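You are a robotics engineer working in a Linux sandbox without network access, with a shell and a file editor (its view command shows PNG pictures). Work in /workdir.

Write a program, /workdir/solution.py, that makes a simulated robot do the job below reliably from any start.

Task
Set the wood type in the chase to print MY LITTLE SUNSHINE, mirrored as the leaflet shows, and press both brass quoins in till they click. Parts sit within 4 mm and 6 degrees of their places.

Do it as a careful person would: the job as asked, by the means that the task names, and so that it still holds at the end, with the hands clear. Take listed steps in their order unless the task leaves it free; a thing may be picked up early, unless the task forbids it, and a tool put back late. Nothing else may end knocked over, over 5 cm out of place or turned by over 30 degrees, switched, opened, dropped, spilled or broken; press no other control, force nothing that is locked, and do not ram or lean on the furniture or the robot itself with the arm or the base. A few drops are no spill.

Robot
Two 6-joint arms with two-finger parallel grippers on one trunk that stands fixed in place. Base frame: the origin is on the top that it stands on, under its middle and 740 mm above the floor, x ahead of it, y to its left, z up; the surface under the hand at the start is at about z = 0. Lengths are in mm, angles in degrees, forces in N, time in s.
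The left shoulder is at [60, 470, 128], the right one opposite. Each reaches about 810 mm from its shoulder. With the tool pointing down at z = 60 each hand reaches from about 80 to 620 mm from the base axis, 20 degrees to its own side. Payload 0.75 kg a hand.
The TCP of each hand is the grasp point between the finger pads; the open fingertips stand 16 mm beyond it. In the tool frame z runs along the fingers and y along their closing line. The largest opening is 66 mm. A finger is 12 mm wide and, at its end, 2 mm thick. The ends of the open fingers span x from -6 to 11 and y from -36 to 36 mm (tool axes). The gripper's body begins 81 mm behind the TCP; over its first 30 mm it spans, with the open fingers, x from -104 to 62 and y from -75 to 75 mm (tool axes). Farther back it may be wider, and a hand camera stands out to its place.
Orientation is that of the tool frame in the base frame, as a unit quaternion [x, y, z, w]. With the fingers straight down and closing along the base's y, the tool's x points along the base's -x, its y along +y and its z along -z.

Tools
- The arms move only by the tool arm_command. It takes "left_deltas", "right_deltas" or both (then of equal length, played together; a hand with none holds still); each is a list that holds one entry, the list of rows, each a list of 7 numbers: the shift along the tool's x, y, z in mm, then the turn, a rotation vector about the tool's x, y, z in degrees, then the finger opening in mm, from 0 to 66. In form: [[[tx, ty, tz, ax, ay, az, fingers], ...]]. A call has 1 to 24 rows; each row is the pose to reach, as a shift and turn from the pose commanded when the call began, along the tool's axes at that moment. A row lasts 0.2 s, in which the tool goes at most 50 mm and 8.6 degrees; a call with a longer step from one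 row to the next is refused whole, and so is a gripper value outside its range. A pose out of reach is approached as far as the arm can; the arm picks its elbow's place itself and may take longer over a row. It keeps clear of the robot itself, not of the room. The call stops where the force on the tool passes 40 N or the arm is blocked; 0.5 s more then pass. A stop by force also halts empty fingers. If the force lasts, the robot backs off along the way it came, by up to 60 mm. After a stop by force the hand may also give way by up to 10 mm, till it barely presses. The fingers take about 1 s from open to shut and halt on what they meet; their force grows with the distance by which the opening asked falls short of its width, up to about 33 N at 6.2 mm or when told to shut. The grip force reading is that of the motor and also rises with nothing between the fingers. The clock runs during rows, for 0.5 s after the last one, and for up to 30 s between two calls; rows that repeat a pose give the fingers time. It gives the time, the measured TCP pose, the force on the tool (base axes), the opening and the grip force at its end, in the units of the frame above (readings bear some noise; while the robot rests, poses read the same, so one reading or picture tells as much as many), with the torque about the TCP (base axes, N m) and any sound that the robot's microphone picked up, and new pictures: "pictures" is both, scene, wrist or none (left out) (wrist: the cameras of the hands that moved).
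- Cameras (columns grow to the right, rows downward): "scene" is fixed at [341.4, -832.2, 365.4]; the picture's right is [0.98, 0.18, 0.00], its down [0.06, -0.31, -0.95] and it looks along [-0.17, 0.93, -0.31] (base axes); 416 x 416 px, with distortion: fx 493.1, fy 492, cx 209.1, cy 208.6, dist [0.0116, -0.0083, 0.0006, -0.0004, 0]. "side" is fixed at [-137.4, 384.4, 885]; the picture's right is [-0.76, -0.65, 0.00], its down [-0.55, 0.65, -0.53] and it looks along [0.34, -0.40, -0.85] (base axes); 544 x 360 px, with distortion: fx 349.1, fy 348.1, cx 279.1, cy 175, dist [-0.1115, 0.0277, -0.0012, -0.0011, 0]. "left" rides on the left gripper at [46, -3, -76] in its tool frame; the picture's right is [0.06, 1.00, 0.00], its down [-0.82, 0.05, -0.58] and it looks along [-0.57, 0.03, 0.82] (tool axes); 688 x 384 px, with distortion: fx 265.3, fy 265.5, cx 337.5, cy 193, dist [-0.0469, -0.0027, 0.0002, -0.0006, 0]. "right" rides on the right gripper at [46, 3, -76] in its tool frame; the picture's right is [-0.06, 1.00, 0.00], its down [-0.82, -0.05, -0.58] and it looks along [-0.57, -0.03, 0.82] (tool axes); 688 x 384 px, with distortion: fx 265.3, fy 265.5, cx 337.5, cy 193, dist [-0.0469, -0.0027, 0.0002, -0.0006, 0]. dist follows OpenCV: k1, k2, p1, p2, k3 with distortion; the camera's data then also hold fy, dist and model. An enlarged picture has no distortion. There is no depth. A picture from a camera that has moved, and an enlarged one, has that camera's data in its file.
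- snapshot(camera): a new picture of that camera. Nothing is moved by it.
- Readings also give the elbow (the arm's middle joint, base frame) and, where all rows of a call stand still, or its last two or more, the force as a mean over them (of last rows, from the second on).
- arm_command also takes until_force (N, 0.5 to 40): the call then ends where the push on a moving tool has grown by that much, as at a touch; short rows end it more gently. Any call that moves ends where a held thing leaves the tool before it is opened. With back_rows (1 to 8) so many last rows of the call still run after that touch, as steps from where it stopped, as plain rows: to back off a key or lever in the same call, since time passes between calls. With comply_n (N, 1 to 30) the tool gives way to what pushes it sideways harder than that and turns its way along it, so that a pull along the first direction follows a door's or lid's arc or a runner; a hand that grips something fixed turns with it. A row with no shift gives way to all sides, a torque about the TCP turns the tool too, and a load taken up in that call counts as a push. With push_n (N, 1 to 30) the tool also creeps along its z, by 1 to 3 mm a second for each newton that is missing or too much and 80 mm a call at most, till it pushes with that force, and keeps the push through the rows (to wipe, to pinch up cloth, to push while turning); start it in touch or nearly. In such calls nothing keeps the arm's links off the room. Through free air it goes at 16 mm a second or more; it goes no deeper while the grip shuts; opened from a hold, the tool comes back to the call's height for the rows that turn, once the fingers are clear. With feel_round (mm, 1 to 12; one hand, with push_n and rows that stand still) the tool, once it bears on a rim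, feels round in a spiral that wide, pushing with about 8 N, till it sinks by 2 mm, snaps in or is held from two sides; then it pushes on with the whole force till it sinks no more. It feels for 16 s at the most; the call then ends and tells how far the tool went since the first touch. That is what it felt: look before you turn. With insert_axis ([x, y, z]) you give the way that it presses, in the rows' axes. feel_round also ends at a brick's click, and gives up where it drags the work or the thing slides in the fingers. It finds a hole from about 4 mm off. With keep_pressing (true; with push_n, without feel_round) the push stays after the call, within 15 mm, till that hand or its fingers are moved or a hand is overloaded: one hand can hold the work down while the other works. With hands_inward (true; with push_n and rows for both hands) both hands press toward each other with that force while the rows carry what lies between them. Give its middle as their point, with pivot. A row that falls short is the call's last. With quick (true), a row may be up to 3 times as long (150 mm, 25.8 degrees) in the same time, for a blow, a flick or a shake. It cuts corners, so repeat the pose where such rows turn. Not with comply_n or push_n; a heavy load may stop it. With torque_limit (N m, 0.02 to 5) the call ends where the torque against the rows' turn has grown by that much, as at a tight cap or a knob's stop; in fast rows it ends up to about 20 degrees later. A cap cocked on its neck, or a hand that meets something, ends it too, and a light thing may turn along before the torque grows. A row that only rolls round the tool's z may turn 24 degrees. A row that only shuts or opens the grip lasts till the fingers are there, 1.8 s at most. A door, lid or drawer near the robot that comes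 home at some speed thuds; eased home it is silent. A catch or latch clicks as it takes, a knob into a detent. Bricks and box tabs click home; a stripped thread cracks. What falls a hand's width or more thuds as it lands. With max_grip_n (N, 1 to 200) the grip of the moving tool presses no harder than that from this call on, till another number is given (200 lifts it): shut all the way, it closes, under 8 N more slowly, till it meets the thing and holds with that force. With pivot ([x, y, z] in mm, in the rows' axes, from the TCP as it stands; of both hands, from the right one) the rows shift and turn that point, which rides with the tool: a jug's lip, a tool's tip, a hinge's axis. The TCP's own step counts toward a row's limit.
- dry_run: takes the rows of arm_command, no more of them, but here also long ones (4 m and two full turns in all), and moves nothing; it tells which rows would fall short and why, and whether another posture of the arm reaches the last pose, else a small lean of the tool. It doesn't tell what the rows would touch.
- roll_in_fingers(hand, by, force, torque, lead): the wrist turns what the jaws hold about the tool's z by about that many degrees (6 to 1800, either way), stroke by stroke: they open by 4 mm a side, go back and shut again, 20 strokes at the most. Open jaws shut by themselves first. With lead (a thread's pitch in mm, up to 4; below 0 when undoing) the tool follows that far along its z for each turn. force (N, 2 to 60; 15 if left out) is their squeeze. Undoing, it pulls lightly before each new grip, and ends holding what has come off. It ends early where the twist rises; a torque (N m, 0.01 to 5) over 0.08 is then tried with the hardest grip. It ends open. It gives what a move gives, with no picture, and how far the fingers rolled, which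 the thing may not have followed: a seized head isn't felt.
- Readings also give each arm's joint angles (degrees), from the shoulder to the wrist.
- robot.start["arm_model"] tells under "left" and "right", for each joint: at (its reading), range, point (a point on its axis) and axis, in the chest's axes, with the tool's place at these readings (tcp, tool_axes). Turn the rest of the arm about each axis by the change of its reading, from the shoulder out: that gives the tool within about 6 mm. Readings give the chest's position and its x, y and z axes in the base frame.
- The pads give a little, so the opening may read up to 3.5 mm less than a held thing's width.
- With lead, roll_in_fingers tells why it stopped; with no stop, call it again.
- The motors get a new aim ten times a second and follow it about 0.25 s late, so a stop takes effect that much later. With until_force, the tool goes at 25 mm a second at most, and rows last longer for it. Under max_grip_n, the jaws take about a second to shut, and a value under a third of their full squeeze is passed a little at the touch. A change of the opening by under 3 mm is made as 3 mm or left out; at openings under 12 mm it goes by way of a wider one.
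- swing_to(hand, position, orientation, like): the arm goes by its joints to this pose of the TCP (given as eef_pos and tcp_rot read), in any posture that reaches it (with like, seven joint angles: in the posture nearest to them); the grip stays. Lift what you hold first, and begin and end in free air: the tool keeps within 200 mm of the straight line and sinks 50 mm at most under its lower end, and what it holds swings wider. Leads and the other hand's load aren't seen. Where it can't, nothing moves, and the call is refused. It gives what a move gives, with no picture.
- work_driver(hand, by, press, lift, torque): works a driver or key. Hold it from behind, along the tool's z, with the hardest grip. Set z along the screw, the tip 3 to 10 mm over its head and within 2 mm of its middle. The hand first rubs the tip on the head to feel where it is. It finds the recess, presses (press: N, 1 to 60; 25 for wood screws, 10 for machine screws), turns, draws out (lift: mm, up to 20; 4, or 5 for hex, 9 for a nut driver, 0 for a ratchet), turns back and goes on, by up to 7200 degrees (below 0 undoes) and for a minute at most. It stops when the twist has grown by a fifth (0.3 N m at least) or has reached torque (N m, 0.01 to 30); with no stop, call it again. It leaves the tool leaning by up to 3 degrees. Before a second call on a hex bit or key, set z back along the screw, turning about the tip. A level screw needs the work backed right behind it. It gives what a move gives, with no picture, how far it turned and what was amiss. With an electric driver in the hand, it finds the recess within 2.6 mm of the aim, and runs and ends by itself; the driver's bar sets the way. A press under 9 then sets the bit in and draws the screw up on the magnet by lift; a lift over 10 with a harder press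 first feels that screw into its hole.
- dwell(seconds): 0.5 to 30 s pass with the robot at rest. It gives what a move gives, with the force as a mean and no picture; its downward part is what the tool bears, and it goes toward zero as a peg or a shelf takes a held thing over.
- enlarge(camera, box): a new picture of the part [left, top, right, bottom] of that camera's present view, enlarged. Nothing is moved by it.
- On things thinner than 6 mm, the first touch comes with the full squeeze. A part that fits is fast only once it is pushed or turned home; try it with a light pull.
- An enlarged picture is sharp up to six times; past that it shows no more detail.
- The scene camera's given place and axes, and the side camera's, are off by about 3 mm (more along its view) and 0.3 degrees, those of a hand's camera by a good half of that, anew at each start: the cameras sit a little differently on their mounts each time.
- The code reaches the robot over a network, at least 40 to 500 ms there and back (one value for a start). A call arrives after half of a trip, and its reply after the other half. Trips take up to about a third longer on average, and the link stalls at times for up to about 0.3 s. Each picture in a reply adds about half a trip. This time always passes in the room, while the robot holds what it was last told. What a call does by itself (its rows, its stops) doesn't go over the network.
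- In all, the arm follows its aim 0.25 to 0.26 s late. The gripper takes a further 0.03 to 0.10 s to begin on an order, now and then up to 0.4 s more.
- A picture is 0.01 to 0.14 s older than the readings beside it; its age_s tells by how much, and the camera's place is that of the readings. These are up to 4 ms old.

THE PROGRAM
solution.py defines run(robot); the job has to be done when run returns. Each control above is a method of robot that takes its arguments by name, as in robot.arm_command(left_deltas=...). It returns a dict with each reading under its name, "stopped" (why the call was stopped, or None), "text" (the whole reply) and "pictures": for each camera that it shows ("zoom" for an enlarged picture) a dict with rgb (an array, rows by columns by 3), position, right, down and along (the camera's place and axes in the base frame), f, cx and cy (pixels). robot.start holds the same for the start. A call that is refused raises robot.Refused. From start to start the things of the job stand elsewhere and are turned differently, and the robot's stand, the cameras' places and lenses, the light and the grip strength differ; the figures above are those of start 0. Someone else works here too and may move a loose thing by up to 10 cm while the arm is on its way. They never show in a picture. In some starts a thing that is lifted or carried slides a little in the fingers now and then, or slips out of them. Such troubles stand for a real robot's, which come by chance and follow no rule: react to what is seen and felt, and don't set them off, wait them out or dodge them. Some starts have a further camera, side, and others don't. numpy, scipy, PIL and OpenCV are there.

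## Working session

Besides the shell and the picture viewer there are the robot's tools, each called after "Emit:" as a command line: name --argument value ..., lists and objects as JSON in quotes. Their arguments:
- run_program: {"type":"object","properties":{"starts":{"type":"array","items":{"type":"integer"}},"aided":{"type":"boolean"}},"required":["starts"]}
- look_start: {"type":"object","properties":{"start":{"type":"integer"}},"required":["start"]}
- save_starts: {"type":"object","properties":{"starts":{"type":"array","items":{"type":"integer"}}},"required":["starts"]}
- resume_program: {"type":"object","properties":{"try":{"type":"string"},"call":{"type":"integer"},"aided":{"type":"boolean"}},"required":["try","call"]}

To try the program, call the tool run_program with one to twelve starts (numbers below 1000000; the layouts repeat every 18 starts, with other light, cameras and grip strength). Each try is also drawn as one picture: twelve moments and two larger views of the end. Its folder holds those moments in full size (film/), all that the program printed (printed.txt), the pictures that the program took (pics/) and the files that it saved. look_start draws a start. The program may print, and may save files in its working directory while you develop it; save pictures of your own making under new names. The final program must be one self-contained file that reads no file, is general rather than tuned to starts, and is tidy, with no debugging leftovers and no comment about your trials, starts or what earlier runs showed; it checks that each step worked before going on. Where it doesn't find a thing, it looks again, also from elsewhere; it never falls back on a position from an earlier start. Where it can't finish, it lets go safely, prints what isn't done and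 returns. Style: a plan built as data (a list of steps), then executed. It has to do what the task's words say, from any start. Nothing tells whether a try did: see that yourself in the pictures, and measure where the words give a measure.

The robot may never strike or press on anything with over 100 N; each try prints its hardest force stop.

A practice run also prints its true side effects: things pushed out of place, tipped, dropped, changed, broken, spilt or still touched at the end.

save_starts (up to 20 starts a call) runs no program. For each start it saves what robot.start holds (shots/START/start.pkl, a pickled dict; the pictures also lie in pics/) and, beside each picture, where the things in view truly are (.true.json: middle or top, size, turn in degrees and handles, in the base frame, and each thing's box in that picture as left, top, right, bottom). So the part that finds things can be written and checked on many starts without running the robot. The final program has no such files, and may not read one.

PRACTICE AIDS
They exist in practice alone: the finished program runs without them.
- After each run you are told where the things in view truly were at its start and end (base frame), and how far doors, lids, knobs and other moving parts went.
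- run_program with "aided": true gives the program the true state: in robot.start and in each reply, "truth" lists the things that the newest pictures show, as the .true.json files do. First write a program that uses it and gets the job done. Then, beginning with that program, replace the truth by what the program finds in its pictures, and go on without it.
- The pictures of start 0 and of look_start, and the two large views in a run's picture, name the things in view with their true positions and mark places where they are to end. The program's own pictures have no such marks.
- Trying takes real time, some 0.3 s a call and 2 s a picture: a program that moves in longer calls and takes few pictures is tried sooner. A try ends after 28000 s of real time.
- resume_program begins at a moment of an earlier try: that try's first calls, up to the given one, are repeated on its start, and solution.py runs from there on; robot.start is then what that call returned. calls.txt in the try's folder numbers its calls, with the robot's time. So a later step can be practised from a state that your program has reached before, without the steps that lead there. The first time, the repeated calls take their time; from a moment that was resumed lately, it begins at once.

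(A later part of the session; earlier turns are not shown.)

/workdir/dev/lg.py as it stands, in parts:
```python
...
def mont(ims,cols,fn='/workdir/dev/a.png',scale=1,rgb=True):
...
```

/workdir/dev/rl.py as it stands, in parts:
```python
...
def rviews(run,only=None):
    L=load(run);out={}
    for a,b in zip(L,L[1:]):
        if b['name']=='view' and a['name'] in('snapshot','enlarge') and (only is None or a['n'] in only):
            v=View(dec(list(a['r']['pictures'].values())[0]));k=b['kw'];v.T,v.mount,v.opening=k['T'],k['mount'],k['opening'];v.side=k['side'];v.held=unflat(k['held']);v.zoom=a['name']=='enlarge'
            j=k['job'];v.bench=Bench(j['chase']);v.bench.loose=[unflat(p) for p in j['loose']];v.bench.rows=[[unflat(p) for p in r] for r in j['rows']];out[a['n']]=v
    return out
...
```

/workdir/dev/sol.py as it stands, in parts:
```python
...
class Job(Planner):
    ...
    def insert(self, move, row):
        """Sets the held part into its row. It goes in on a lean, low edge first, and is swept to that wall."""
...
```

```bash
cd /workdir; cat src/0_head.py src/f_bench.py src/h_job.py
```

```text
"""Sets MY LITTLE SUNSHINE in wood type and locks both rows with the brass quoins."""

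import contextlib
import copy
import itertools
from collections import Counter, namedtuple
from functools import cached_property

import cv2
import numpy as np
from numpy.lib.stride_tricks import sliding_window_view
from scipy.spatial.transform import Rotation

# The chase's frame: origin in the middle of the furniture's top, x away from the robot,
# y along the rows toward their quoins.
CHASE_TOP = 18.0
CHASE_HALF, CHASE_INNER_HALF = (53.75, 110.0), (43.85, 100.0)
FRAME_HEIGHT, FRAME_LIP = 9.0, 0.7
CHANNELS = [(24.0, 57.2), (-24.0, 64.2)]        # the middle and the far end of each
CHANNEL_HALF, CHANNEL_DEPTH = 11.45, 8.0

# Each kind of part: its width, the height of its body, how far the dark marks on its face stand
# out, and their outlines in 0.1 mm, mirrored as they are on the block.
PART_LENGTH = 22.0
SHAPES = {
    "M": (19, 21.5, 1.5, "-79,79 -79,-79 -39,-79 -39,10 -17,-79 17,-79 39,10 39,-79 79,-79 79,79 22,79 0,-14 -22,79"),
    "Y": (18, 21.5, 1.5, "-74,79 -22,-15 -22,-79 22,-79 22,-15 74,79 26,79 0,34 -26,79"),
    "L": (14, 21.5, 1.5, "56,79 11,79 11,-37 -56,-37 -56,-79 56,-79"),
    "I": (12, 21.5, 1.5, "-22,79 -22,-79 22,-79 22,79"),
    "T": (16, 21.5, 1.5, "-66,79 -66,38 -22,38 -22,-79 22,-79 22,38 66,38 66,79"),
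    "E": (15, 21.5, 1.5, "-59,79 -59,41 15,41 15,19 -46,19 -46,-19 15,-19 15,-41 -59,-41 -59,-79 59,-79 59,79"),
    "S": (15, 21.5, 1.5, "-20,79 -41,69 -55,54 -59,27 -21,25 -15,39 0,43 15,38 13,28 -36,13 -53,-1 -60,-18 "
                         "-57,-46 -45,-66 -20,-79 20,-79 41,-69 55,-54 59,-27 21,-25 15,-39 0,-43 -15,-38 "
                         "-13,-28 36,-13 53,1 60,18 57,46 45,66 20,79"),
    "U": (16, 21.5, 1.5, "-66,79 -66,-28 -57,-55 -41,-70 -17,-79 17,-79 41,-70 57,-55 66,-28 66,79 23,79 "
                         "23,-25 10,-40 -10,-40 -23,-25 -23,79"),
    "N": (17, 21.5, 1.5, "-68,79 -68,-79 -29,-79 26,-11 26,-79 68,-79 68,79 29,79 -26,11 -26,79"),
    "H": (17, 21.5, 1.5, "67,79 23,79 23,21 -23,21 -23,79 -67,79 -67,-79 -23,-79 -23,-21 23,-21 23,-79 67,-79"),
    "heart": (21, 21.5, 1.5, "-54,77 -74,65 -88,38 -80,8 -58,-19 -27,-46 0,-79 27,-46 58,-19 80,8 88,38 74,65 "
                             "54,77 28,77 13,68 0,54 -13,68 -28,77"),
    "O": (17, 21.5, 1.5, "-17,79 -45,66 -61,48 -71,18 -71,-18 -61,-48 -45,-66 -17,-79 17,-79 45,-66 61,-48 71,-18 "
                         "71,18 61,48 45,66 17,79; -9,39 9,39 25,22 25,-22 9,-39 -9,-39 -25,-22 -25,22"),
    "R": (16, 21.5, 1.5, "-28,79 -49,70 -63,46 -63,21 -57,5 -40,-15 -65,-79 -20,-79 2,-25 21,-25 21,-79 64,-79 "
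                         "64,79; -19,31 -8,41 19,41 19,15 -11,15"),
    "A": (18, 21.5, 1.5, "-25,79 -74,-79 -30,-79 -23,-58 23,-58 30,-79 74,-79 25,79; 0,22 12,-20 -12,-20"),
    "blank": (14, 20.0, 0.0, ""),
    "quoin": (16, 20.0, 0.0, "-44,90 -44,-90 -36,-90 -36,90; -4,90 -4,-90 4,-90 4,90; 36,90 36,-90 44,-90 44,90"),
}


# ======================================================================================
# The bench: what stands where, and what room there is
# ======================================================================================

MAT_TOP = 7.0
MAT_MIDDLE, MAT_HALF = np.array([67.0, 0]), np.array([155.0, 335.0])      # in the chase's frame
LEAFLET = pose((242, 0, -CHASE_TOP), rot(Y * 32)) @ pose((40, 0, 150)), np.array([40.0, 222, 170])
SEAT = -CHANNEL_DEPTH

# The robot's post and the feet of its arms: pose, half sizes, and a radius that rounds them in x and y.
ROBOT_SOLIDS = [(pose(), (0, 0, 45), 52), (pose(), (0, 0, 110), 38),
                (pose((0, 0, 80), rot(Y * -27)) @ pose(Z * 250), (0, 0, 250), 30)]
POST = [(T, np.add(half, (radius, radius, 0)) * (0.85, 0.85, 1)) for T, half, radius in ROBOT_SOLIDS]
for _y in (-470, 470):
    ROBOT_SOLIDS += [(pose((60, _y, 0)), (0, 0, 18), 112), (pose((60, _y, 0)), (0, 0, 170), 68),
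                     (pose((-80, _y, 0)), (75, 55, 65), 0), (pose((0, 1.45 * _y, 0)), (900, 100, 900), 0)]


def part_box(part):
    """The pose and half sizes of a part together with its raised marks."""
    relief = Z * (part.kind.relief / 2 if part.kind else 0)
    return part.T @ pose(relief), part.half + relief


def overlap(part, other):
    """Whether two parts lie in each other, so that they can't both be there."""
    return box_distance(other.T, other.half, carry(part.T, CORNERS * part.half * 0.5)).min() < 0


def upward(T):
    """The axis of a frame that is nearest to straight up, in that frame."""
    axis = abs(T[2, :3]).argmax()
    return np.eye(3)[axis] * np.sign(T[2, axis])


def levelled(T):
    """A pose that is all but level, made level."""
    up = T[:3, :3] @ upward(T)
    return pose(T[:3, 3], turn_onto(up, Z) @ T[:3, :3]) if angle(up, Z) < 6 else T


def rested(view, part, levels):
    """A part that lies flat, moved along the line of sight toward the level that it is nearest to."""
    T, half = part_box(part._replace(T=levelled(part.T)))
    rise = min((level - (T[2, 3] - abs(T[2, :3]) @ half) for level in levels), key=abs)
    if abs(T[2, :3]).max() < 0.9999 or abs(rise) > 5:
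        return part
    ray = T[:3, 3] - view.eye
    return part._replace(T=shifted(levelled(part.T), 0.8 * rise * ray / ray[2]))


class Bench:
    """The chase, the parts that lie about and those that are set."""

    def __init__(self, chase):
        self.chase = chase
        self.home = chase           # where the chase was first found, which also places the mat and the leaflet
        self.loose = []
        self.rows = [[] for _ in CHANNELS]

    @property
    def parts(self):
        return self.loose + sum(self.rows, [])

    def forget(self, part):
        self.loose = [other for other in self.loose if other is not part]

    def move_chase(self, chase):
        """Notes that the chase, with all that is set in it, has got to another pose."""
        self.rows = [[part._replace(T=chase @ inv(self.chase) @ part.T) for part in row] for row in self.rows]
        self.chase = chase

    def fixtures(self):
        """The robot, the mat, the leaflet, the chase and the wall behind them."""
        mat = self.home @ pose(np.r_[MAT_MIDDLE, -CHASE_TOP])
        return ROBOT_SOLIDS + [(mat, (*MAT_HALF + 2, MAT_TOP), 0), (self.home @ LEAFLET[0], LEAFLET[1], 0),
                               (*self.chase_box(), 0), (self.home @ pose(X * 500), (100, 900, 900), 0)]

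    def chase_box(self):
        return self.chase @ pose(Z * -10), np.array([*CHASE_HALF, 10 + FRAME_LIP])

    def on_chase(self, part):
        return box_distance(*self.chase_box(), part.T[:3, 3] * (1, 1, 0)) < 3

    def distance(self, points, without=None):
        """How far each point is from the table and all that stands on it."""
        solids = self.fixtures() + [(*part_box(part), 0) for part in self.parts if part is not without]
        T, half, radius = (np.array(column, float) for column in zip(*solids))
        d = abs((points - T[:, None, :3, 3]) @ T[:, :3, :3]) - half[:, None]
        beside = np.linalg.norm(np.maximum(d[..., :2], 0), axis=-1) + np.minimum(d[..., :2].max(-1), 0)
        d = np.stack([beside - radius[:, None], d[..., 2]], -1)
        outside = np.linalg.norm(np.maximum(d, 0), axis=-1) + np.minimum(d.max(-1), 0)
        return np.minimum(outside.min(0), points[:, 2])

    def beyond_mat(self, points):
        """How far points lie outside the mat's outline; below zero on it."""
        return (abs(carry(inv(self.home), points)[..., :2] - MAT_MIDDLE) - MAT_HALF).max(-1)

    def room(self, T, opening, without=None):
        """The room to spare around the hand at T. Off the mat its body keeps above whatever may lie there."""
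        points, needs = hand_points(opening)
        points = carry(T, points)
        room = self.distance(points, without) - needs
        off_mat = (needs > 5) & (self.beyond_mat(points) > 20)
        return min(room.min(), (points[off_mat, 2] - 50).min(initial=np.inf))

    def levels(self, point):
        """The heights on which something may rest near a point."""
        off_chase = (abs(carry(inv(self.chase), point)[:2]) - CHASE_HALF).max()
        off_mat = self.beyond_mat(point)
        off_type = min((np.linalg.norm((part.T[:3, 3] - point)[:2]) for part in sum(self.rows, [])), default=np.inf)
        levels = {0.0: off_mat > -15, MAT_TOP: off_mat < 15 and off_chase > -15, CHASE_TOP: off_chase < 15,
                  CHASE_TOP + SEAT: off_chase < 0, CHASE_TOP + SEAT + 23: off_type < 25}
        return [level for level, possible in levels.items() if possible]

    def blockers(self, point, reach, without=None):
        """The boxes that may hide something near a point, a little smaller than they are."""
        boxes = [part_box(part) for part in self.parts
                 if part is not without and np.linalg.norm(part.T[:3, 3] - point) < reach]
        return [(T, half - 0.3) for T, half in boxes]

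    def sites(self, near):
        """Free places on the mat, the roomiest first."""
        xs, ys = (np.arange(middle - half + 30, middle + half - 25, 20) for middle, half in zip(MAT_MIDDLE, MAT_HALF))
        points = carry(self.home, grid(xs, ys, MAT_TOP + 11 - CHASE_TOP).reshape(-1, 3))
        room = np.minimum((abs(carry(inv(self.chase), points)[:, :2]) - CHASE_HALF).max(1), 60)
        for other in self.loose:
            room = np.minimum(room, np.linalg.norm((points - other.T[:3, 3])[:, :2], axis=1) - 14)
        merit = np.where(room > 24, room - 0.08 * np.linalg.norm(points - near, axis=1), -np.inf)
        while merit.max() > -np.inf:
            best = points[merit.argmax()]
            merit[np.linalg.norm(points - best, axis=1) < 45] = -np.inf
            yield np.r_[best[:2], MAT_TOP]

    def may_hold_parts(self, points):
        """Which points of the table are neither under the leaflet nor under the robot."""
        local = carry(inv(self.home), points)
        free = (local[..., 0] < 238) | (abs(local[..., 1]) > 228)
        for x, y, radius in ((0, 0, 60), (60, 470, 115), (60, -470, 115), (-80, 470, 85), (-80, -470, 85)):
            free &= np.hypot(points[..., 0] - x, points[..., 1] - y) > radius
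        return free


def corner_terms(view, points):
    """For a grid of points, the direction of the sharp edges that the picture has there."""
    tones = cv2.GaussianBlur(sample(view.tones, view.project(points)) * TONE_WEIGHTS, (0, 0), 0.7)
    gx, gy = cv2.Sobel(tones, -1, 1, 0, scale=1 / 8), cv2.Sobel(tones, -1, 0, 1, scale=1 / 8)
    gx, gy = gx - cv2.blur(gx, (9, 9)), gy - cv2.blur(gy, (9, 9))
    terms = np.dstack([(gx * gx).sum(2), (gx * gy).sum(2), (gy * gy).sum(2)])
    return terms / (terms[..., :1] + terms[..., 2:] + np.float32(0.025 ** 2))


def corner_map(terms, free):
    """How much the free surroundings of each point have edges in more than one direction."""
    counted = cv2.erode(free.astype(np.uint8), np.ones((3, 3)))
    a, b, c = cv2.split(cv2.GaussianBlur(terms * counted[..., None], (0, 0), 7))
    return (a + c) / 2 - np.hypot((a - c) / 2, b)


# ======================================================================================
# Choosing moves
# ======================================================================================

GRIP_HEIGHT = 12.5              # of the fingers' ends above the foot of a part that stands
LEANS = (-13, 13, -19, 19, -25, 25, -31, 31)      # of a hand that has no room to come straight down

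# One handling of a part: the tool's pose in the part's frame, the opening, and where it goes.
Move = namedtuple("Move", "arm grasp opening site")


def grasps(part, leans):
    """Tool poses in a part's frame: across a level axis, leaning about it by these angles."""
    up = upward(part.T)
    standing = up[2] > 0.5
    tip = up * max(0, (GRIP_HEIGHT if standing else 9) - abs(up) @ part.half)
    for lean, across in itertools.product(leans, SIDES):
        if across @ up == 0:
            # On a narrow block the fingers keep off the side that goes against its neighbour.
            aside = -X * max(0, 8.5 - part.half[0]) * (standing and across[1] != 0)
            along = -rot(across * lean) @ up
            R = np.column_stack([np.cross(across, along), across, along])
            yield pose(tip + aside - R @ FINGERTIP, R)


def width_held(part, grasp):
    return 2 * abs(grasp[:3, 1]) @ part_box(part)[1]


def hover(T):
    """The pose from which the hand looks at what it is to take at T."""
    return shifted(T @ pose(-Z * 38), Z * 22)


def resting(part, up, site, yaw):
    """The pose of a part that rests at a site with its axis up on top."""
    turn = next(turn for turn in CUBE_TURNS if turn[2] @ up > 0.5)
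    middle, half = part_box(part._replace(T=pose()))
    return pose(site + Z * (abs(up) @ half), rot(Z * yaw) @ turn) @ inv(middle)


def strain(q):
    """A cost for postures with the elbow nearly straight."""
    return max(0, 50 - q[2]) / 10


class Planner(Robot):
    """Finds the grasps and sites by which a part can get to its slot."""

    def holds(self, part, leans):
        """The ways in which an arm can take a part: the cost, the joints and the move so far."""
        for grasp in grasps(part, leans):
            T, width = part.T @ grasp, width_held(part, grasp)
            for spare in (12, 6):
                if all(self.bench.room(at, width + spare, part) > 0 for at in (T, shifted(T, Z * 18))):
                    for arm in self.arms:
                        q = arm.reach(T) if arm.sign * T[1, 3] > -140 else None
                        if q is not None and self.fits(arm, hover(T)) is not None and arm.reach(shifted(T, Z * 48)) is not None:
                            cost = self.effort(arm, q) + (12 - spare) / 2 + strain(q)
                            yield cost, q, Move(arm, grasp, width + spare, None)
                    break

    def tipping_holds(self, part):
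        """The holds that allow a quarter turn. The hand can lean farther to its camera's side than to the other."""
        up = upward(part.T)
        return [hold for hold in self.holds(part, (-55, -49, -41, -35, 35, 41, 49, 55))
                if (up @ hold[2].grasp[:3, 0] > 0) == (angle(-up, hold[2].grasp[:3, 2]) < 45)]

    def direct_move(self, part, slot):
        """The best way to take a standing part straight to its slot, or None."""
        options = []
        if part.T[2, 2] > 0.97:
            for cost, q, move in self.holds(part, [0]):
                if abs(move.grasp[1, 1]) > 0.5:
                    there = [move.arm.reach(shifted(slot @ move.grasp, Z * height)) for height in (0, 42)]
                    if all(joints is not None for joints in there):
                        options.append((cost + abs(there[0] - q).max() / 40 + 2 * strain(there[1]), move))
        return min(options, key=lambda option: option[0], default=(0, None))[1]

    def interim_move(self, part, near, holds, ups, goes_on=lambda part: True):
        """A move to a free site, with one of these axes up, after which goes_on holds for the part."""
        holds, loose = list(holds), self.bench.loose
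        self.bench.forget(part)
        try:
            for site in itertools.islice(self.bench.sites(near), 14):
                options = []
                for (cost, q, move), up, yaw in itertools.product(holds, ups, range(0, 360, 30)):
                    if up @ move.grasp[:3, 2] < -0.5 and abs(up @ move.grasp[:3, 1]) < 0.2:
                        T = resting(part, up, site, yaw)
                        there = self.fits(move.arm, T @ move.grasp, move.opening, room=1)
                        if there is not None and move.arm.sign * site[1] > -140:
                            options.append((cost + abs(there - q).max() / 40 + strain(there), move._replace(site=T)))
                for _, move in sorted(options, key=lambda option: option[0])[:8]:
                    above = move.arm.reach(shifted(move.site @ move.grasp, Z * 45))
                    if above is not None and goes_on(part._replace(T=move.site)):
                        return move
        finally:
            self.bench.loose = loose
        return None

    def shift_move(self, part):
        """A move that takes a part to a free site just as it lies."""
        holds = self.holds(part, (0, *LEANS))
        return self.interim_move(part, part.T[:3, 3], holds, [upward(part.T)])

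    def tip_move(self, part):
        """A move that lays a part on another of its sides."""
        ups = [side for side in SIDES if side @ upward(part.T) == 0]
        return self.interim_move(part, part.T[:3, 3], self.tipping_holds(part), ups)

    def next_move(self, part, slot):
        """The move that brings a part nearer to its slot: straight there, stood up first, or handed on."""
        up, near = upward(part.T), (part.T[:3, 3] + slot[:3, 3]) / 2

        def can_set(part):
            return self.direct_move(part, slot) is not None

        def righting(part):
            return [hold for hold in self.tipping_holds(part) if hold[2].grasp[2, 2] < 0]

        if up[2] > 0.5:
            return (self.direct_move(part, slot)
                    or self.interim_move(part, near, self.holds(part, [0]), [Z], can_set)
                    or self.interim_move(part, near, self.holds(part, LEANS), [Z], can_set)
                    or self.shift_move(part))
        if up[2] < -0.5:
            return self.tip_move(part) or self.shift_move(part)
        return (self.interim_move(part, near, righting(part), [Z], can_set)
                or self.interim_move(part, near, righting(part), [Z])
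                or self.interim_move(part, near, self.holds(part, (0, -20, 20)), [up], righting)
                or self.shift_move(part))
```

```bash
cd /workdir; cat src/g_look.py; cat dev/v.py dev/tr.sh
```

```text
# ======================================================================================
# Getting about, and looking for the parts
# ======================================================================================

TRAVEL_HEIGHT = 48.0        # a hand and its load keep above this on their way
TABLE_X, TABLE_Y = (-80, 580), (-470, 470)


class Unfinished(Exception):
    """A step can't be done."""


class Robot:
    """Both arms over the bench. One works while the other waits at its own side."""

    def __init__(self, robot):
        self.robot = robot
        self.arms = [Arm(robot, "right"), Arm(robot, "left")]
        self.bench = Bench(pose((300, 0, CHASE_TOP)))
        self.working = None
        self.random = np.random.default_rng(0)

    @staticmethod
    def rest_pose(arm):
        return pose((240, arm.sign * 370, 230), hand_down(0))

    def park(self):
        if self.working:
            self.travel(self.working, self.rest_pose(self.working))
            self.working = None

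    def outline(self, arm, T):
        """Points on a hand at T and on its load, and the room that they need."""
        points, needs = hand_points(arm.opening)
        if arm.held:
            points = np.vstack([points, carry(arm.held.T, CORNERS * arm.held.half)])
            needs = np.r_[needs, [2] * len(CORNERS)]
        return carry(T, points), needs

    def raised(self, arm, T):
        """The pose T, raised as far as travel needs."""
        return shifted(T, Z * max(0, TRAVEL_HEIGHT - self.outline(arm, T)[0][:, 2].min()))

    def arc(self, arm, start, goal, arch, straight):
        """Joint places from start to goal on an arch that high, and the least room along them."""
        here, there = arm.tool_pose(start)[:3, 3], arm.tool_pose(goal)[:3, 3]
        count = int(max((np.linalg.norm(there - here) + 2 * arch) / 38, abs(goal - start).max() / 8)) + 2
        path, room = [], np.inf
        for t in np.arange(1, count + 1) / count:
            q = start + t * (goal - start)
            T = arm.tool_pose(q)
            wanted = here + t * (there - here) + Z * arch * min(1, 4 * t, 4 - 4 * t)
            T[:3, 3] = wanted if straight else np.r_[T[:2, 3], wanted[2]]
            q = arm.joints(T, q)
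            if q is None or q[2] < 8 or q[4] > 124 or arm.elbow_room(q) < min(0, arm.elbow_room(start)):
                return None, -np.inf
            path.append(q)
            if t < 1:
                points, needs = self.outline(arm, T)
                room = min(room, (self.bench.distance(points) - needs).min())
        return path, room

    def route(self, arm, start, goal):
        """The lowest way from start to goal that has ample room, else the roomiest; None if none has any."""
        best, most = None, -1.0
        for arch, straight in itertools.product((0, 25, 70, 140), (True, False)):
            path, room = self.arc(arm, start, goal, arch, straight)
            if room > most:
                best, most = path, room
            if room > 8:
                break
        return best

    def travel(self, arm, T, grip=None):
        """Takes a hand to a pose in free air, directly or by way of a place above the mat."""
        if self.working is not arm:
            self.park()
            self.working = arm
        goal = arm.joints(T)
        if goal is None:
            raise Stopped("out of reach")
        path = self.route(arm, arm.q, goal)
        for x, y, roll in itertools.product((250, 170), (220, 120), (arm.q[5], goal[5])):
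            if path is None:
                via = np.r_[arm.joints(pose((x, arm.sign * y, 170), hand_down(0)))[:5], roll]
                legs = self.route(arm, arm.q, via), self.route(arm, via, goal)
                path = sum(legs, []) if all(legs) else None
        if path is None:
            raise Stopped("no way with room")
        arm.follow(path, grip, rest=3)

    def look_from(self, arm, T):
        """Takes the open hand to a pose. False if it didn't get there."""
        try:
            self.travel(arm, T, WIDE_OPEN)
        except Stopped:
            self.working.recover()
            return False
        return True

    def fits(self, arm, T, opening=WIDE_OPEN, without=None, room=0.0):
        """The joints for a pose that the arm reaches and that has room for the hand, or None."""
        if np.linalg.norm(carry(T, arm.chain.wrist) - arm.chain.shoulder) > arm.chain.span:
            return None
        return arm.reach(T) if self.bench.room(T, opening, without) > room else None

    def effort(self, arm, q):
        """About the seconds that it takes an arm to get to these joints."""
        return abs(q - arm.q).max() / 40 + 3 * (self.working not in (None, arm))

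    def look_over(self, point, height=75):
        """Brings a hand camera above a point, from another side each time. Gives the arm that is there."""
        options = []
        for arm, yaw in itertools.product(self.arms, range(-90, 181, 90)):
            T = pose(point - hand_down(yaw) @ (-10, 0, height), hand_down(yaw))
            q = self.fits(arm, T, room=10) if arm.sign * T[1, 3] > -140 else None
            if q is not None:
                options.append((self.effort(arm, q), arm, T))
        for _, arm, T in sorted(options, key=lambda option: option[0]):
            if self.look_from(arm, T):
                yield arm

    # ---------------------------------------------------------------- the chase as gauge

    def find_chase(self):
        for x, y in ((190, 60), (110, 160), (280, 120), (190, 200)):
            for arm in self.arms:
                arm.swing(arm.joints(pose((x, arm.sign * y, 250), hand_down(0, 10))))
                self.working = arm
                self.robot.dwell(seconds=0.5)
                seen = sight_chase(arm.snapshot())
                if seen:
                    return on_table(seen.T)
                arm.swing(arm.joints(self.rest_pose(arm)))
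        raise Unfinished("the chase wasn't found")

    def gauge_poses(self, arm, count):
        """Postures, as unlike as may be, from which the hand camera sees the chase."""
        options = []
        corners = carry(self.bench.chase, grid(np.linspace(-50, 50, 3), np.linspace(-105, 105, 7), 0).reshape(-1, 3))
        for yaw, toward, aside, distance in itertools.product(range(-135, 181, 45), (-30, 0, 25), (-25, 0, 25), (130, 230)):
            R = rot(X * toward * arm.sign) @ rot(Y * aside) @ hand_down(yaw)
            T = pose(self.bench.chase[:3, 3] - R @ [-0.12 * distance, 0, distance], R)
            if arm.sign * T[1, 3] > -90 and arm.expect(T).shows(corners).mean() > 0.7:
                q = self.fits(arm, T, room=50)
                if q is not None and q[2] > 35:
                    options.append((q, T))
        joints = np.array([q for q, _ in options]) / [15, 15, 20, 25, 25, 110]
        chosen = [int(np.linalg.norm(joints - joints.mean(0), axis=1).argmin())]
        while len(chosen) < min(count, len(options)):
            chosen.append(int(np.linalg.norm(joints[:, None] - joints[chosen], axis=-1).min(1).argmax()))
        return [options[i][1] for i in sorted(chosen, key=lambda i: joints[i, 5])]

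    def calibrate(self):
        """Finds the chase, and learns from pictures of it where both hands truly are."""
        for arm in self.arms:
            arm.swing(arm.joints(self.rest_pose(arm)))
        self.bench = Bench(self.find_chase())
        gauge = Gauge(self.arms, self.bench.chase)
        for count in (10, 16):
            for arm in sorted(self.arms, key=lambda arm: arm is not self.working):
                for T in self.gauge_poses(arm, count):
                    if self.look_from(arm, T):
                        view = arm.snapshot()
                        seen = sight_chase(view)
                        if seen:
                            gauge.add(arm, view, seen)
            misfits = gauge.solve()
            self.bench = Bench(gauge.chase)
            agreeing = [record[0] for record, misfit in zip(gauge.records, misfits) if misfit < 1.5]
            if min(agreeing.count(arm) for arm in self.arms) >= 7:
                return
        raise Unfinished("the pictures of the chase don't agree")

    # ---------------------------------------------------------------- the parts

    def observe(self, arm, point, known=None, reach=10):
        """Enlarges a place and notes the part that is there. It replaces the known one, if one is given."""
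        bench, view = self.bench, arm.zoom(point, 2 * reach + 50)
        view.blockers = [box for box in bench.blockers(point, 60, known) if np.linalg.norm(box[0][:3, 3] - point) > 14]
        part = read_part(view, point, reach, bench.levels(point))
        if part and part.kind is None and np.linalg.norm((part.T[:3, 3] - point)[:2]) > 0.6 * reach:
            again = read_part(view, part.T[:3, 3], 8, bench.levels(part.T[:3, 3]))
            part = again if again and (again.kind or again.share > part.share) else part
        if known and known.kind and not (part and part.kind):
            again = same_part(view, known, reach)
            part = again if again and again.share > max(0.66, part.share - 0.25 if part else 0) else part
        elif known and part and part.kind is None:
            part = same_box(known, part) or part
        bench.forget(known)
        if part is None or any(overlap(part, other) for other in sum(bench.rows, [])):
            return None, view
        part = rested(view, part, bench.levels(part.T[:3, 3]))
        if part.kind is None and any(other.kind and overlap(part, other) for other in bench.loose):
            return None, view
        bench.loose = [other for other in bench.loose if not overlap(part, other)] + [part]
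        return part, view

    def scan(self, arm, doubt):
        """Examines all that may be a part in the hand camera's view.

        With a doubt of 1 the chase is searched too, with 2 also the parts that have a name."""
        bench, view = self.bench, arm.snapshot()
        points = grid(np.arange(*TABLE_X, 1.5), np.arange(*TABLE_Y, 1.5), 15)
        free = bench.may_hold_parts(points) & (unit(view.eye - points)[..., 2] > 0.55)
        free[free] = view.shows(points[free], 0.025)
        if not free.any():
            return
        rows, columns = (slice(max(at.min() - 10, 0), at.max() + 10) for at in free.nonzero())
        points, free = points[rows, columns], free[rows, columns]
        terms, tried = corner_terms(view, points), np.zeros(free.shape, bool)
        explained = [part_box(part) for part in sum(bench.rows, []) + bench.loose * (doubt < 2) if part.kind]
        explained += [bench.chase_box()] * (doubt < 1) + POST
        for _ in range(25):
            for T, half in explained:
                free &= ~box_hides(T, half + 3, view.eye, view.eye + 1.2 * (points - view.eye))
            explained, corners = [], corner_map(terms, free)
            corners[tried | (corners < cv2.dilate(corners, np.ones((7, 7))))] = 0
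            best = np.unravel_index(corners.argmax(), corners.shape)
            if corners[best] < 0.18:
                break
            tried |= np.linalg.norm(points - points[best], axis=-1) < 14
            if view.shows(points[best] + 11 * CORNERS).mean() > 0.7:
                part, _ = self.observe(arm, points[best], reach=16)
                explained = [part_box(part)] if part else []

    def survey(self, done, near=None, doubt=0):
        """Looks over the table, the mat first, or only around a point, till done() says so."""
        cells = grid(np.arange(*TABLE_X, 25), np.arange(*TABLE_Y, 25), 15).reshape(-1, 3)
        cells = cells[self.bench.may_hold_parts(cells)]
        if near is None:
            wanted = np.exp(-np.maximum(self.bench.beyond_mat(cells), 0) / 120)
        else:
            wanted = np.exp(-(np.linalg.norm(cells - near, axis=1) / 110) ** 2) * 4
        options = []
        for x, y, yaw in itertools.product(np.arange(-10, 480, 70) + 70 * self.random.random(),
                                           np.arange(-20, 400, 90) + 40 * self.random.random(), range(-90, 181, 90)):
            for arm in self.arms:
                T = pose((x, arm.sign * y, 150), hand_down(yaw, 10))
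                q = self.fits(arm, T, room=15)
                if q is not None:
                    view = arm.expect(T)
                    view.blockers = POST
                    seen = view.shows(cells[:, None] + 16 * CORNERS[1::2]).all(1)
                    options.append((arm, T, q, seen & (unit(view.eye - cells)[:, 2] > 0.66)))
        while options and not done():
            merits = [wanted[seen].sum() / (6 + self.effort(arm, q)) for arm, _, q, seen in options]
            arm, T, _, seen = options.pop(np.argmax(merits))
            if wanted[seen].sum() < 1.5:
                break
            if self.look_from(arm, T):
                wanted[seen] = 0
                self.scan(arm, doubt)

    def side_view(self, box, sides, used):
        """An arm, a pose and a new line of sight that show some of these sides of a box; or None."""
        middle, options, choices = box.T[:3, 3], [], []
        for heading, height in itertools.product(range(0, 360, 30), (42, 58)):
            way = rot(Z * heading) @ rot(Y * -height) @ X
            gain = sum(np.clip((way @ side - 0.3) / 0.3, 0, 1) for side in sides)
            if gain > 0.3 and all(angle(way, other) > 15 for other in used):
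                for arm, pitch, aside, distance in itertools.product(self.arms, (0, -20), (0, -40, 40), (200, 160)):
                    R = hand_down(heading + 180 + aside, pitch)
                    options.append((gain, arm, pose(middle + distance * way - R @ arm.mount[:3, 3], R), way))
        blockers = self.bench.blockers(middle, 80, box) + [(self.bench.home @ LEAFLET[0], LEAFLET[1])] + POST
        for gain, arm, T, way in sorted(options, key=lambda option: -option[0]):
            view = arm.expect(T)
            view.blockers = blockers
            if len(choices) < 30 and arm.sign * T[1, 3] > -120:
                q = self.fits(arm, T, room=12) if view.shows(carry(box.T, CORNERS * box.half)).mean() > 0.8 else None
                if q is not None:
                    choices.append((gain / (6 + self.effort(arm, q)), (arm, T, way)))
        return max(choices, key=lambda choice: choice[0], default=(0, None))[1]

    def identify(self, box):
        """Looks at the sides of a box till its marks show. Gives what is there, and whether all sides are bare."""
        up = upward(box.T)
        sides = [box.T[:3, :3] @ side for side in SIDES if side @ up == 0]
        used = []
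        while sides and len(used) < 7 and (choice := self.side_view(box, sides, used)):
            arm, T, way = choice
            used.append(way)
            if self.look_from(arm, T):
                box, view = self.observe(arm, box.T[:3, 3], box)
                if box is None or box.kind:
                    return box, False
                sides = [side for side in sides if not is_bare(view, box, side)]
        return box, not sides
from rl import *
import sys,os
d=glob.glob('/workdir/runs/%s*'%sys.argv[1])[0];ns=list(map(int,sys.argv[2:]));V=rviews(d,ns);ims=[];S=int(os.environ.get('S',320))
for n in ns:
    if n in V:
        im=V[n].rgb.copy();im=cv2.resize(im,None,fx=S/im.shape[1],fy=S/im.shape[1],interpolation=cv2.INTER_AREA);cv2.putText(im,str(n),(5,20),0,.6,(255,0,0),2);ims.append(im)
mont(ims,min(len(ims),1280//S))
#!/bin/bash
# tr.sh RUNDIR [from to] : compact trace
f=$(ls -d /workdir/runs/$1*)/trace.txt
awk -v a=${2:-0} -v b=${3:-99999} '$1+0>=a && $1+0<=b' $f | sed -E 's/tilt/t/g; s/yaw/y/g; s/ +/ /g; s/\[ /[/g; s/ \]/]/g; s/ h s/ s/g; s/ V\)/)/; s/^ ?([0-9]+) [0-9.]+ /\1 /; s/-0\./0./g; s/\.([] ])/\1/g' | if [ -n "$4" ]; then cat; else grep -v -e ' settle ' -e ' glide ' -e ' pick <' -e ' put_down' -e ' let_go' -e ' set_part' -e 'pick -> True' -e ' insert <' -e 'check_set' ; fi | sed -E 's/observe (\w+) \[[^]]*\] (<[^>]*>)?.*-> /obs \1 /; s/next_move (<\w+)[^>]*> T[^]]*\]/next \1/; s/measure_held \w+ -> None/held/; s/see_chase \w+ -> T[^]]*\]/chase/' | cut -c1-${W:-170}
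```

```bash
cd /workdir; python - <<'E'
import cv2,numpy as np
ims=[]
for n in (739,743,744,748,750,755,756,760,762,767,769,770,774,777,782):
    im=cv2.imread(f'runs/017_start24/pics/{n}_zoom.png');im=cv2.resize(im,(320,320),interpolation=cv2.INTER_AREA);cv2.putText(im,str(n),(5,20),0,.6,(0,0,255),2);ims.append(im)
ims.append(np.zeros_like(ims[0]))
cv2.imwrite('dev/a.png',np.vstack([np.hstack(ims[i:i+4]) for i in range(0,16,4)]))
E
tail -30 runs/017_start24/printed.txt | cut -c1-400
```

```text
All steps are done.
```

View /workdir/dev/a.png

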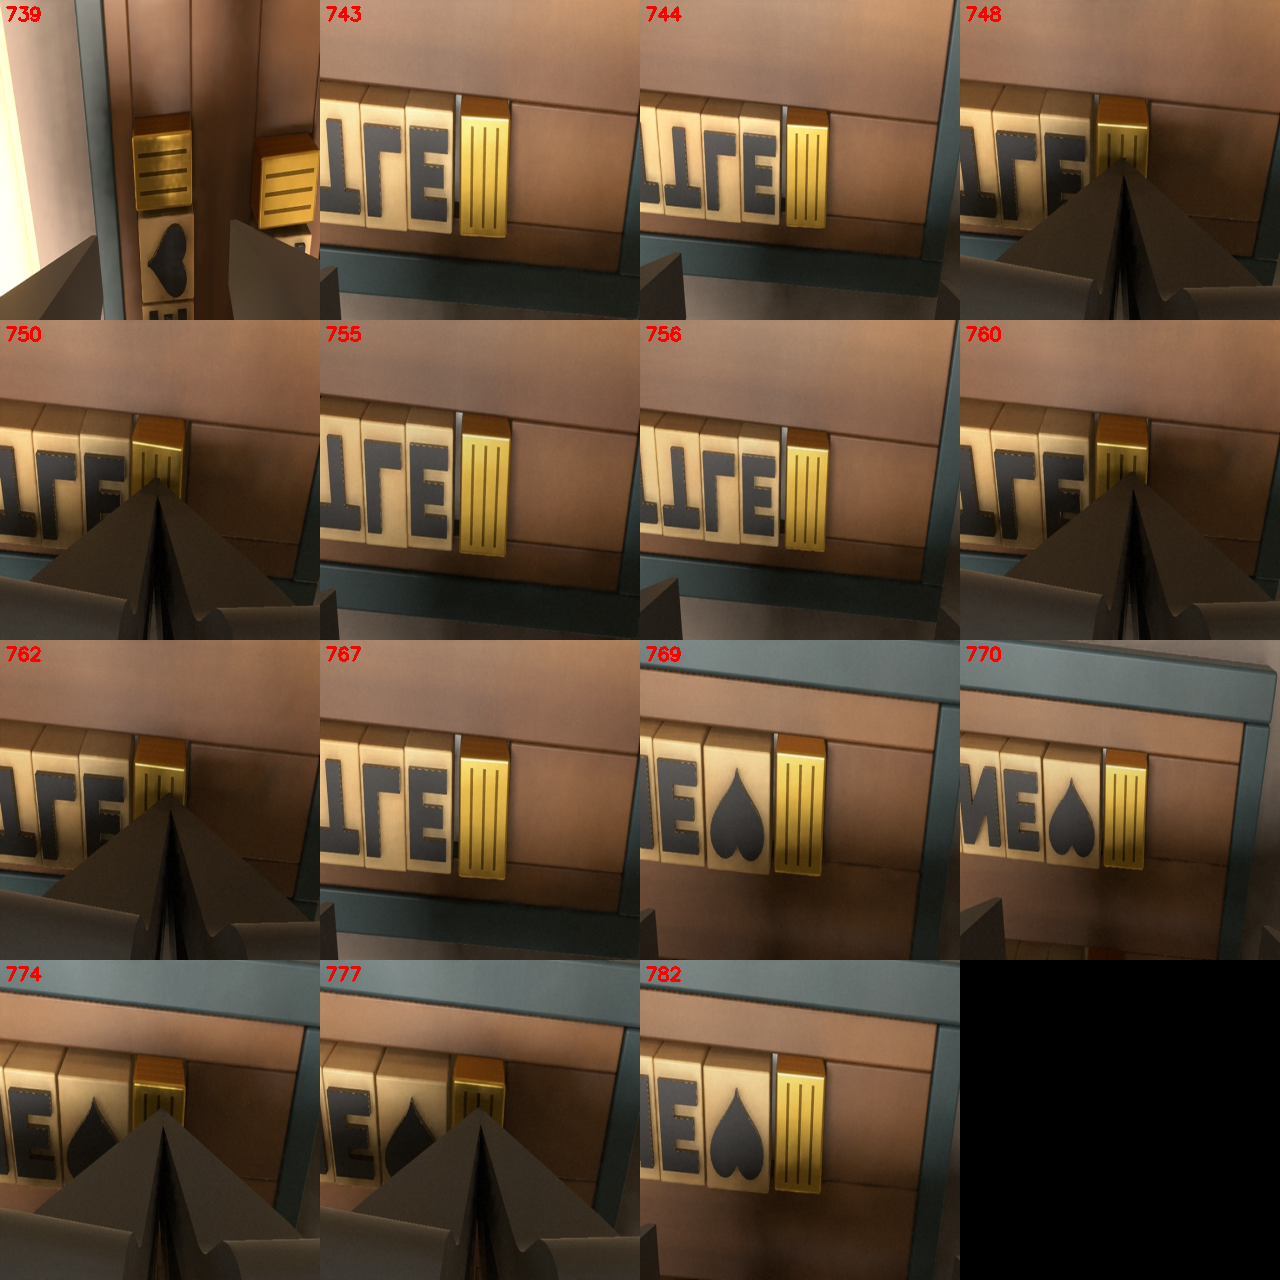

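```bash
cd /workdir; for r in runs/01[0-7]*; do if grep -q ' press ' $r/trace.txt 2>/dev/null; then echo $r; grep -E ' press [0-9]|see_in_row.* 9 ->|TEXT|=== step 2[1-4]' $r/trace.txt | cut -c1-150; fi; done
```

```text
runs/014_start21
 625 1006.5  === step 21 press the quoin of row 1 in wall 150
 630 1019.8    TEXT ['heard: snap']
 630 1019.8   press 14 -> False tip[261.1  51.2  27.3] t: 1019.8|left_eef_pos: [267.6, 40.0, 48.1]|left_tcp_rot: [-0.054, 0.998, -0.042, -0.016]|left_
 631 1024.4   press 22 -> False tip[261.3  50.6  27.1] t: 1024.4|left_eef_pos: [267.8, 39.5, 48.0]|left_tcp_rot: [-0.053, 0.997, -0.045, -0.014]|left_
 632 1029.0   press 28 -> False tip[261.7  49.9  27.2] t: 1029.0|left_eef_pos: [268.2, 38.9, 48.2]|left_tcp_rot: [-0.053, 0.997, -0.048, -0.012]|left_
 633 1033.5   press 30 -> False tip[261.8  48.9  27.1] t: 1033.5|left_eef_pos: [268.3, 38.0, 48.2]|left_tcp_rot: [-0.053, 0.997, -0.05, -0.011]|left_f
runs/015_start21
 552  867.2  === step 21 set the quoin of row 1 wall 11
 614  965.2     see_in_row right 0 9 -> None  
 616  967.2     see_in_row right 0 9 -> <quoin [262.7  51.3  20.3] tilt0 yaw0 h s1.00 m0.79>  
 616  967.2  === step 22 set the quoin of row 2 wall 111
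 702 1094.3     see_in_row left 1 9 -> <quoin [214.2  58.7  20. ] tilt0 yaw1 h s0.93 m0.88>  
 702 1094.3  === step 23 press the quoin of row 1 in wall 248
 704 1098.3   see_in_row left 0 9 -> None  
 708 1107.5    TEXT ['heard: snap']
 708 1107.5   press 14 -> True tip[262.   51.3  27.4] F[0.6, -1.1, 18.5] 
 711 1112.3  === step 24 press the quoin of row 2 in wall 276
 713 1114.1   see_in_row left 1 9 -> None  
 718 1124.5    TEXT ['heard: snap']
 718 1124.5   press 14 -> True tip[214.2  57.9  27.8] F[1.4, -0.4, 16.4] 
 733 1131.3    see_in_row left 0 9 -> <quoin [261.1  51.5  20.1] tilt0 yaw0 h s0.92 m0.98>  
 743 1131.3    see_in_row left 1 9 -> <quoin [213.2  58.1  19.5] tilt0 yaw-0 h s0.91 m0.79>  
runs/016_start24
 571  898.2  === step 21 set the quoin of row 1 wall 864
 616  967.8     see_in_row right 0 9 -> <quoin [274.4  46.1  20.6] tilt0 yaw1 h s1.00 m0.95>  
 616  967.8  === step 22 set the quoin of row 2 wall 966
 682 1070.8     see_in_row right 1 9 -> <quoin [226.9  53.9  20.6] tilt0 yaw0 h s1.00 m0.87>  
 682 1070.8  === step 23 press the quoin of row 1 in wall 1102
 686 1081.1   see_in_row left 0 9 -> <quoin [274.2  47.1  20.1] tilt0 yaw1 h s0.70 m0.96>  
 691 1091.4   press 14 -> False tip[274.3  45.2  29.1] F[2.6, -3.5, 19.8] 
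 692 1095.2   press 22 -> False tip[274.5  44.3  29.2] F[1.0, -4.6, 27.1] 
 693 1098.9   press 28 -> False tip[274.7  43.4  29.5] F[0.4, -4.6, 33.2] 
 694 1102.7   press 30 -> False tip[274.9  42.9  29.5] F[-1.0, 2.2, 36.5] 
 699 1109.1   see_in_row left 0 9 -> <quoin [274.7  45.4  20.4] tilt0 yaw1 h s0.81 m0.95>  
 704 1119.4   press 14 -> False tip[275.7  42.3  29.2] F[2.4, -3.6, 19.0] 
 705 1123.2   press 22 -> False tip[276.1  41.6  29.1] F[0.1, -1.8, 27.2] 
 706 1127.0   press 28 -> False tip[276.5  40.2  29.3] F[0.8, -2.7, 34.6] 
 707 1130.7   press 30 -> False tip[276.5  39.7  29.2] F[-1.1, -2.6, 36.5] 
 712 1137.1   see_in_row left 0 9 -> <quoin [275.9  44.9  20.1] tilt0 yaw1 h s0.67 m0.96>  
 717 1147.7   press 14 -> False tip[276.   42.2  29. ] F[2.2, -4.2, 19.3] 
 718 1151.5   press 22 -> False tip[276.5  41.   29.1] F[1.3, -1.7, 27.0] 
 719 1155.2   press 28 -> False tip[276.6  40.1  29.3] F[-1.5, 0.3, 36.0] 
 720 1159.0   press 30 -> False tip[277.1  39.3  29.2] F[-1.8, 1.1, 37.0] 
runs/016_start28
1151 1873.7  === step 21 set the quoin of row 1 wall 2211
1199 1953.2     see_in_row left 0 9 -> <quoin [278.4  48.3  20. ] tilt0 yaw-0 h s0.74 m0.93>  
1199 1953.2  === step 22 set the quoin of row 2 wall 2303
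1267 2059.9     see_in_row left 1 9 -> <quoin [231.6  55.8  20. ] tilt0 yaw-1 h s0.83 m0.94>  
1267 2059.9  === step 23 press the quoin of row 1 in wall 2429
1269 2063.7   see_in_row left 0 9 -> <quoin [278.5  48.8  19.8] tilt0 yaw-0 h s0.74 m0.96>  
1274 2074.1   press 14 -> False tip[278.   46.9  29. ] F[2.5, -7.9, 19.4] 
1275 2077.9   press 22 -> False tip[278.3  45.6  29.5] F[-0.5, -1.2, 24.1] 
1276 2081.7   press 28 -> False tip[278.6  44.6  29.3] F[-2.2, 1.5, 33.3] 
1277 2085.5   press 30 -> False tip[278.9  44.   29.3] F[-1.6, 0.5, 32.8] 
1282 2091.8   see_in_row left 0 9 -> <quoin [279.4  47.8  20.2] tilt0 yaw0 h s0.73 m0.95>  
1287 2102.0    TEXT ['heard: snap']
1287 2102.0   press 14 -> True tip[278.8  48.1  28.6] F[2.1, -4.6, 17.0] 
1290 2106.8  === step 24 press the quoin of row 2 in wall 2528
1292 2108.6   see_in_row left 1 9 -> <quoin [231.3  54.8  20.3] tilt0 yaw-0 h s0.73 m0.94>  
1297 2118.8    TEXT ['heard: snap']
1297 2118.8   press 14 -> True tip[230.6  54.9  28.5] F[0.0, -0.2, 19.7] 
1310 2125.8    see_in_row left 0 9 -> <quoin [279.1  47.   20.2] tilt0 yaw-0 h s0.87 m0.97>  
1320 2125.8    see_in_row left 1 9 -> <quoin [231.1  54.2  19.2] tilt0 yaw0 h s0.91 m0.95>  
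runs/017_start24
 682 1070.9  === step 23 press the quoin of row 1 in wall 983
 687 1081.1   see_in_row left 0 9 -> <quoin [274.3  47.2  20. ] tilt0 yaw1 h s0.78 m0.96>  
 692 1090.7   press 14 -> False tip[274.7  44.2  29.2] F[2.7, -10.0, 19.5] 
 699 1097.2   see_in_row left 0 9 -> <quoin [274.3  46.9  20. ] tilt0 yaw1 h s0.65 m0.97>  
 704 1106.5   press 14 -> False tip[273.7  48.3  29.3] F[0.0, -5.5, 18.4] 
 710 1113.0  === step 24 press the quoin of row 2 in wall 1059
 713 1114.9   see_in_row left 1 9 -> <quoin [226.   53.5  20.4] tilt0 yaw0 h s0.79 m0.94>  
 718 1124.3    TEXT ['heard: snap']
 718 1124.3   press 14 -> True tip[225.5  52.8  28.7] F[-1.3, -3.0, 18.7] 
```

```bash
cd /workdir; S=420 python - <<'E'
import sys;sys.path.insert(0,'dev')
from rl import *
ims=[]
for d,ns in (('016_start28',[1199,1269,1282,1310,1292,1320]),('015_start21',[616,733,743]),('016_start24',[616,699,712])):
    V=rviews('/workdir/runs/'+d,ns)
    for n in ns:
        if n in V:
            im=cv2.resize(V[n].rgb.copy(),(420,420),interpolation=cv2.INTER_AREA);cv2.putText(im,d+' '+str(n),(5,20),0,.6,(255,0,0),2);ims.append(im)
mont(ims,3)
E
ls shots | head -30; ls shots/0 shots/0/pics 2>/dev/null | head -30
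```

```text
0
1
10
11
12
13
14
15
16
17
2
3
4
5
6
7
8
9
shots/0:
pics
start.pkl

shots/0/pics:
000_left.json
000_left.png
000_left.true.json
000_right.json
000_right.png
000_right.true.json
000_scene.json
000_scene.png
000_scene.true.json
000_side.json
000_side.png
000_side.true.json
```

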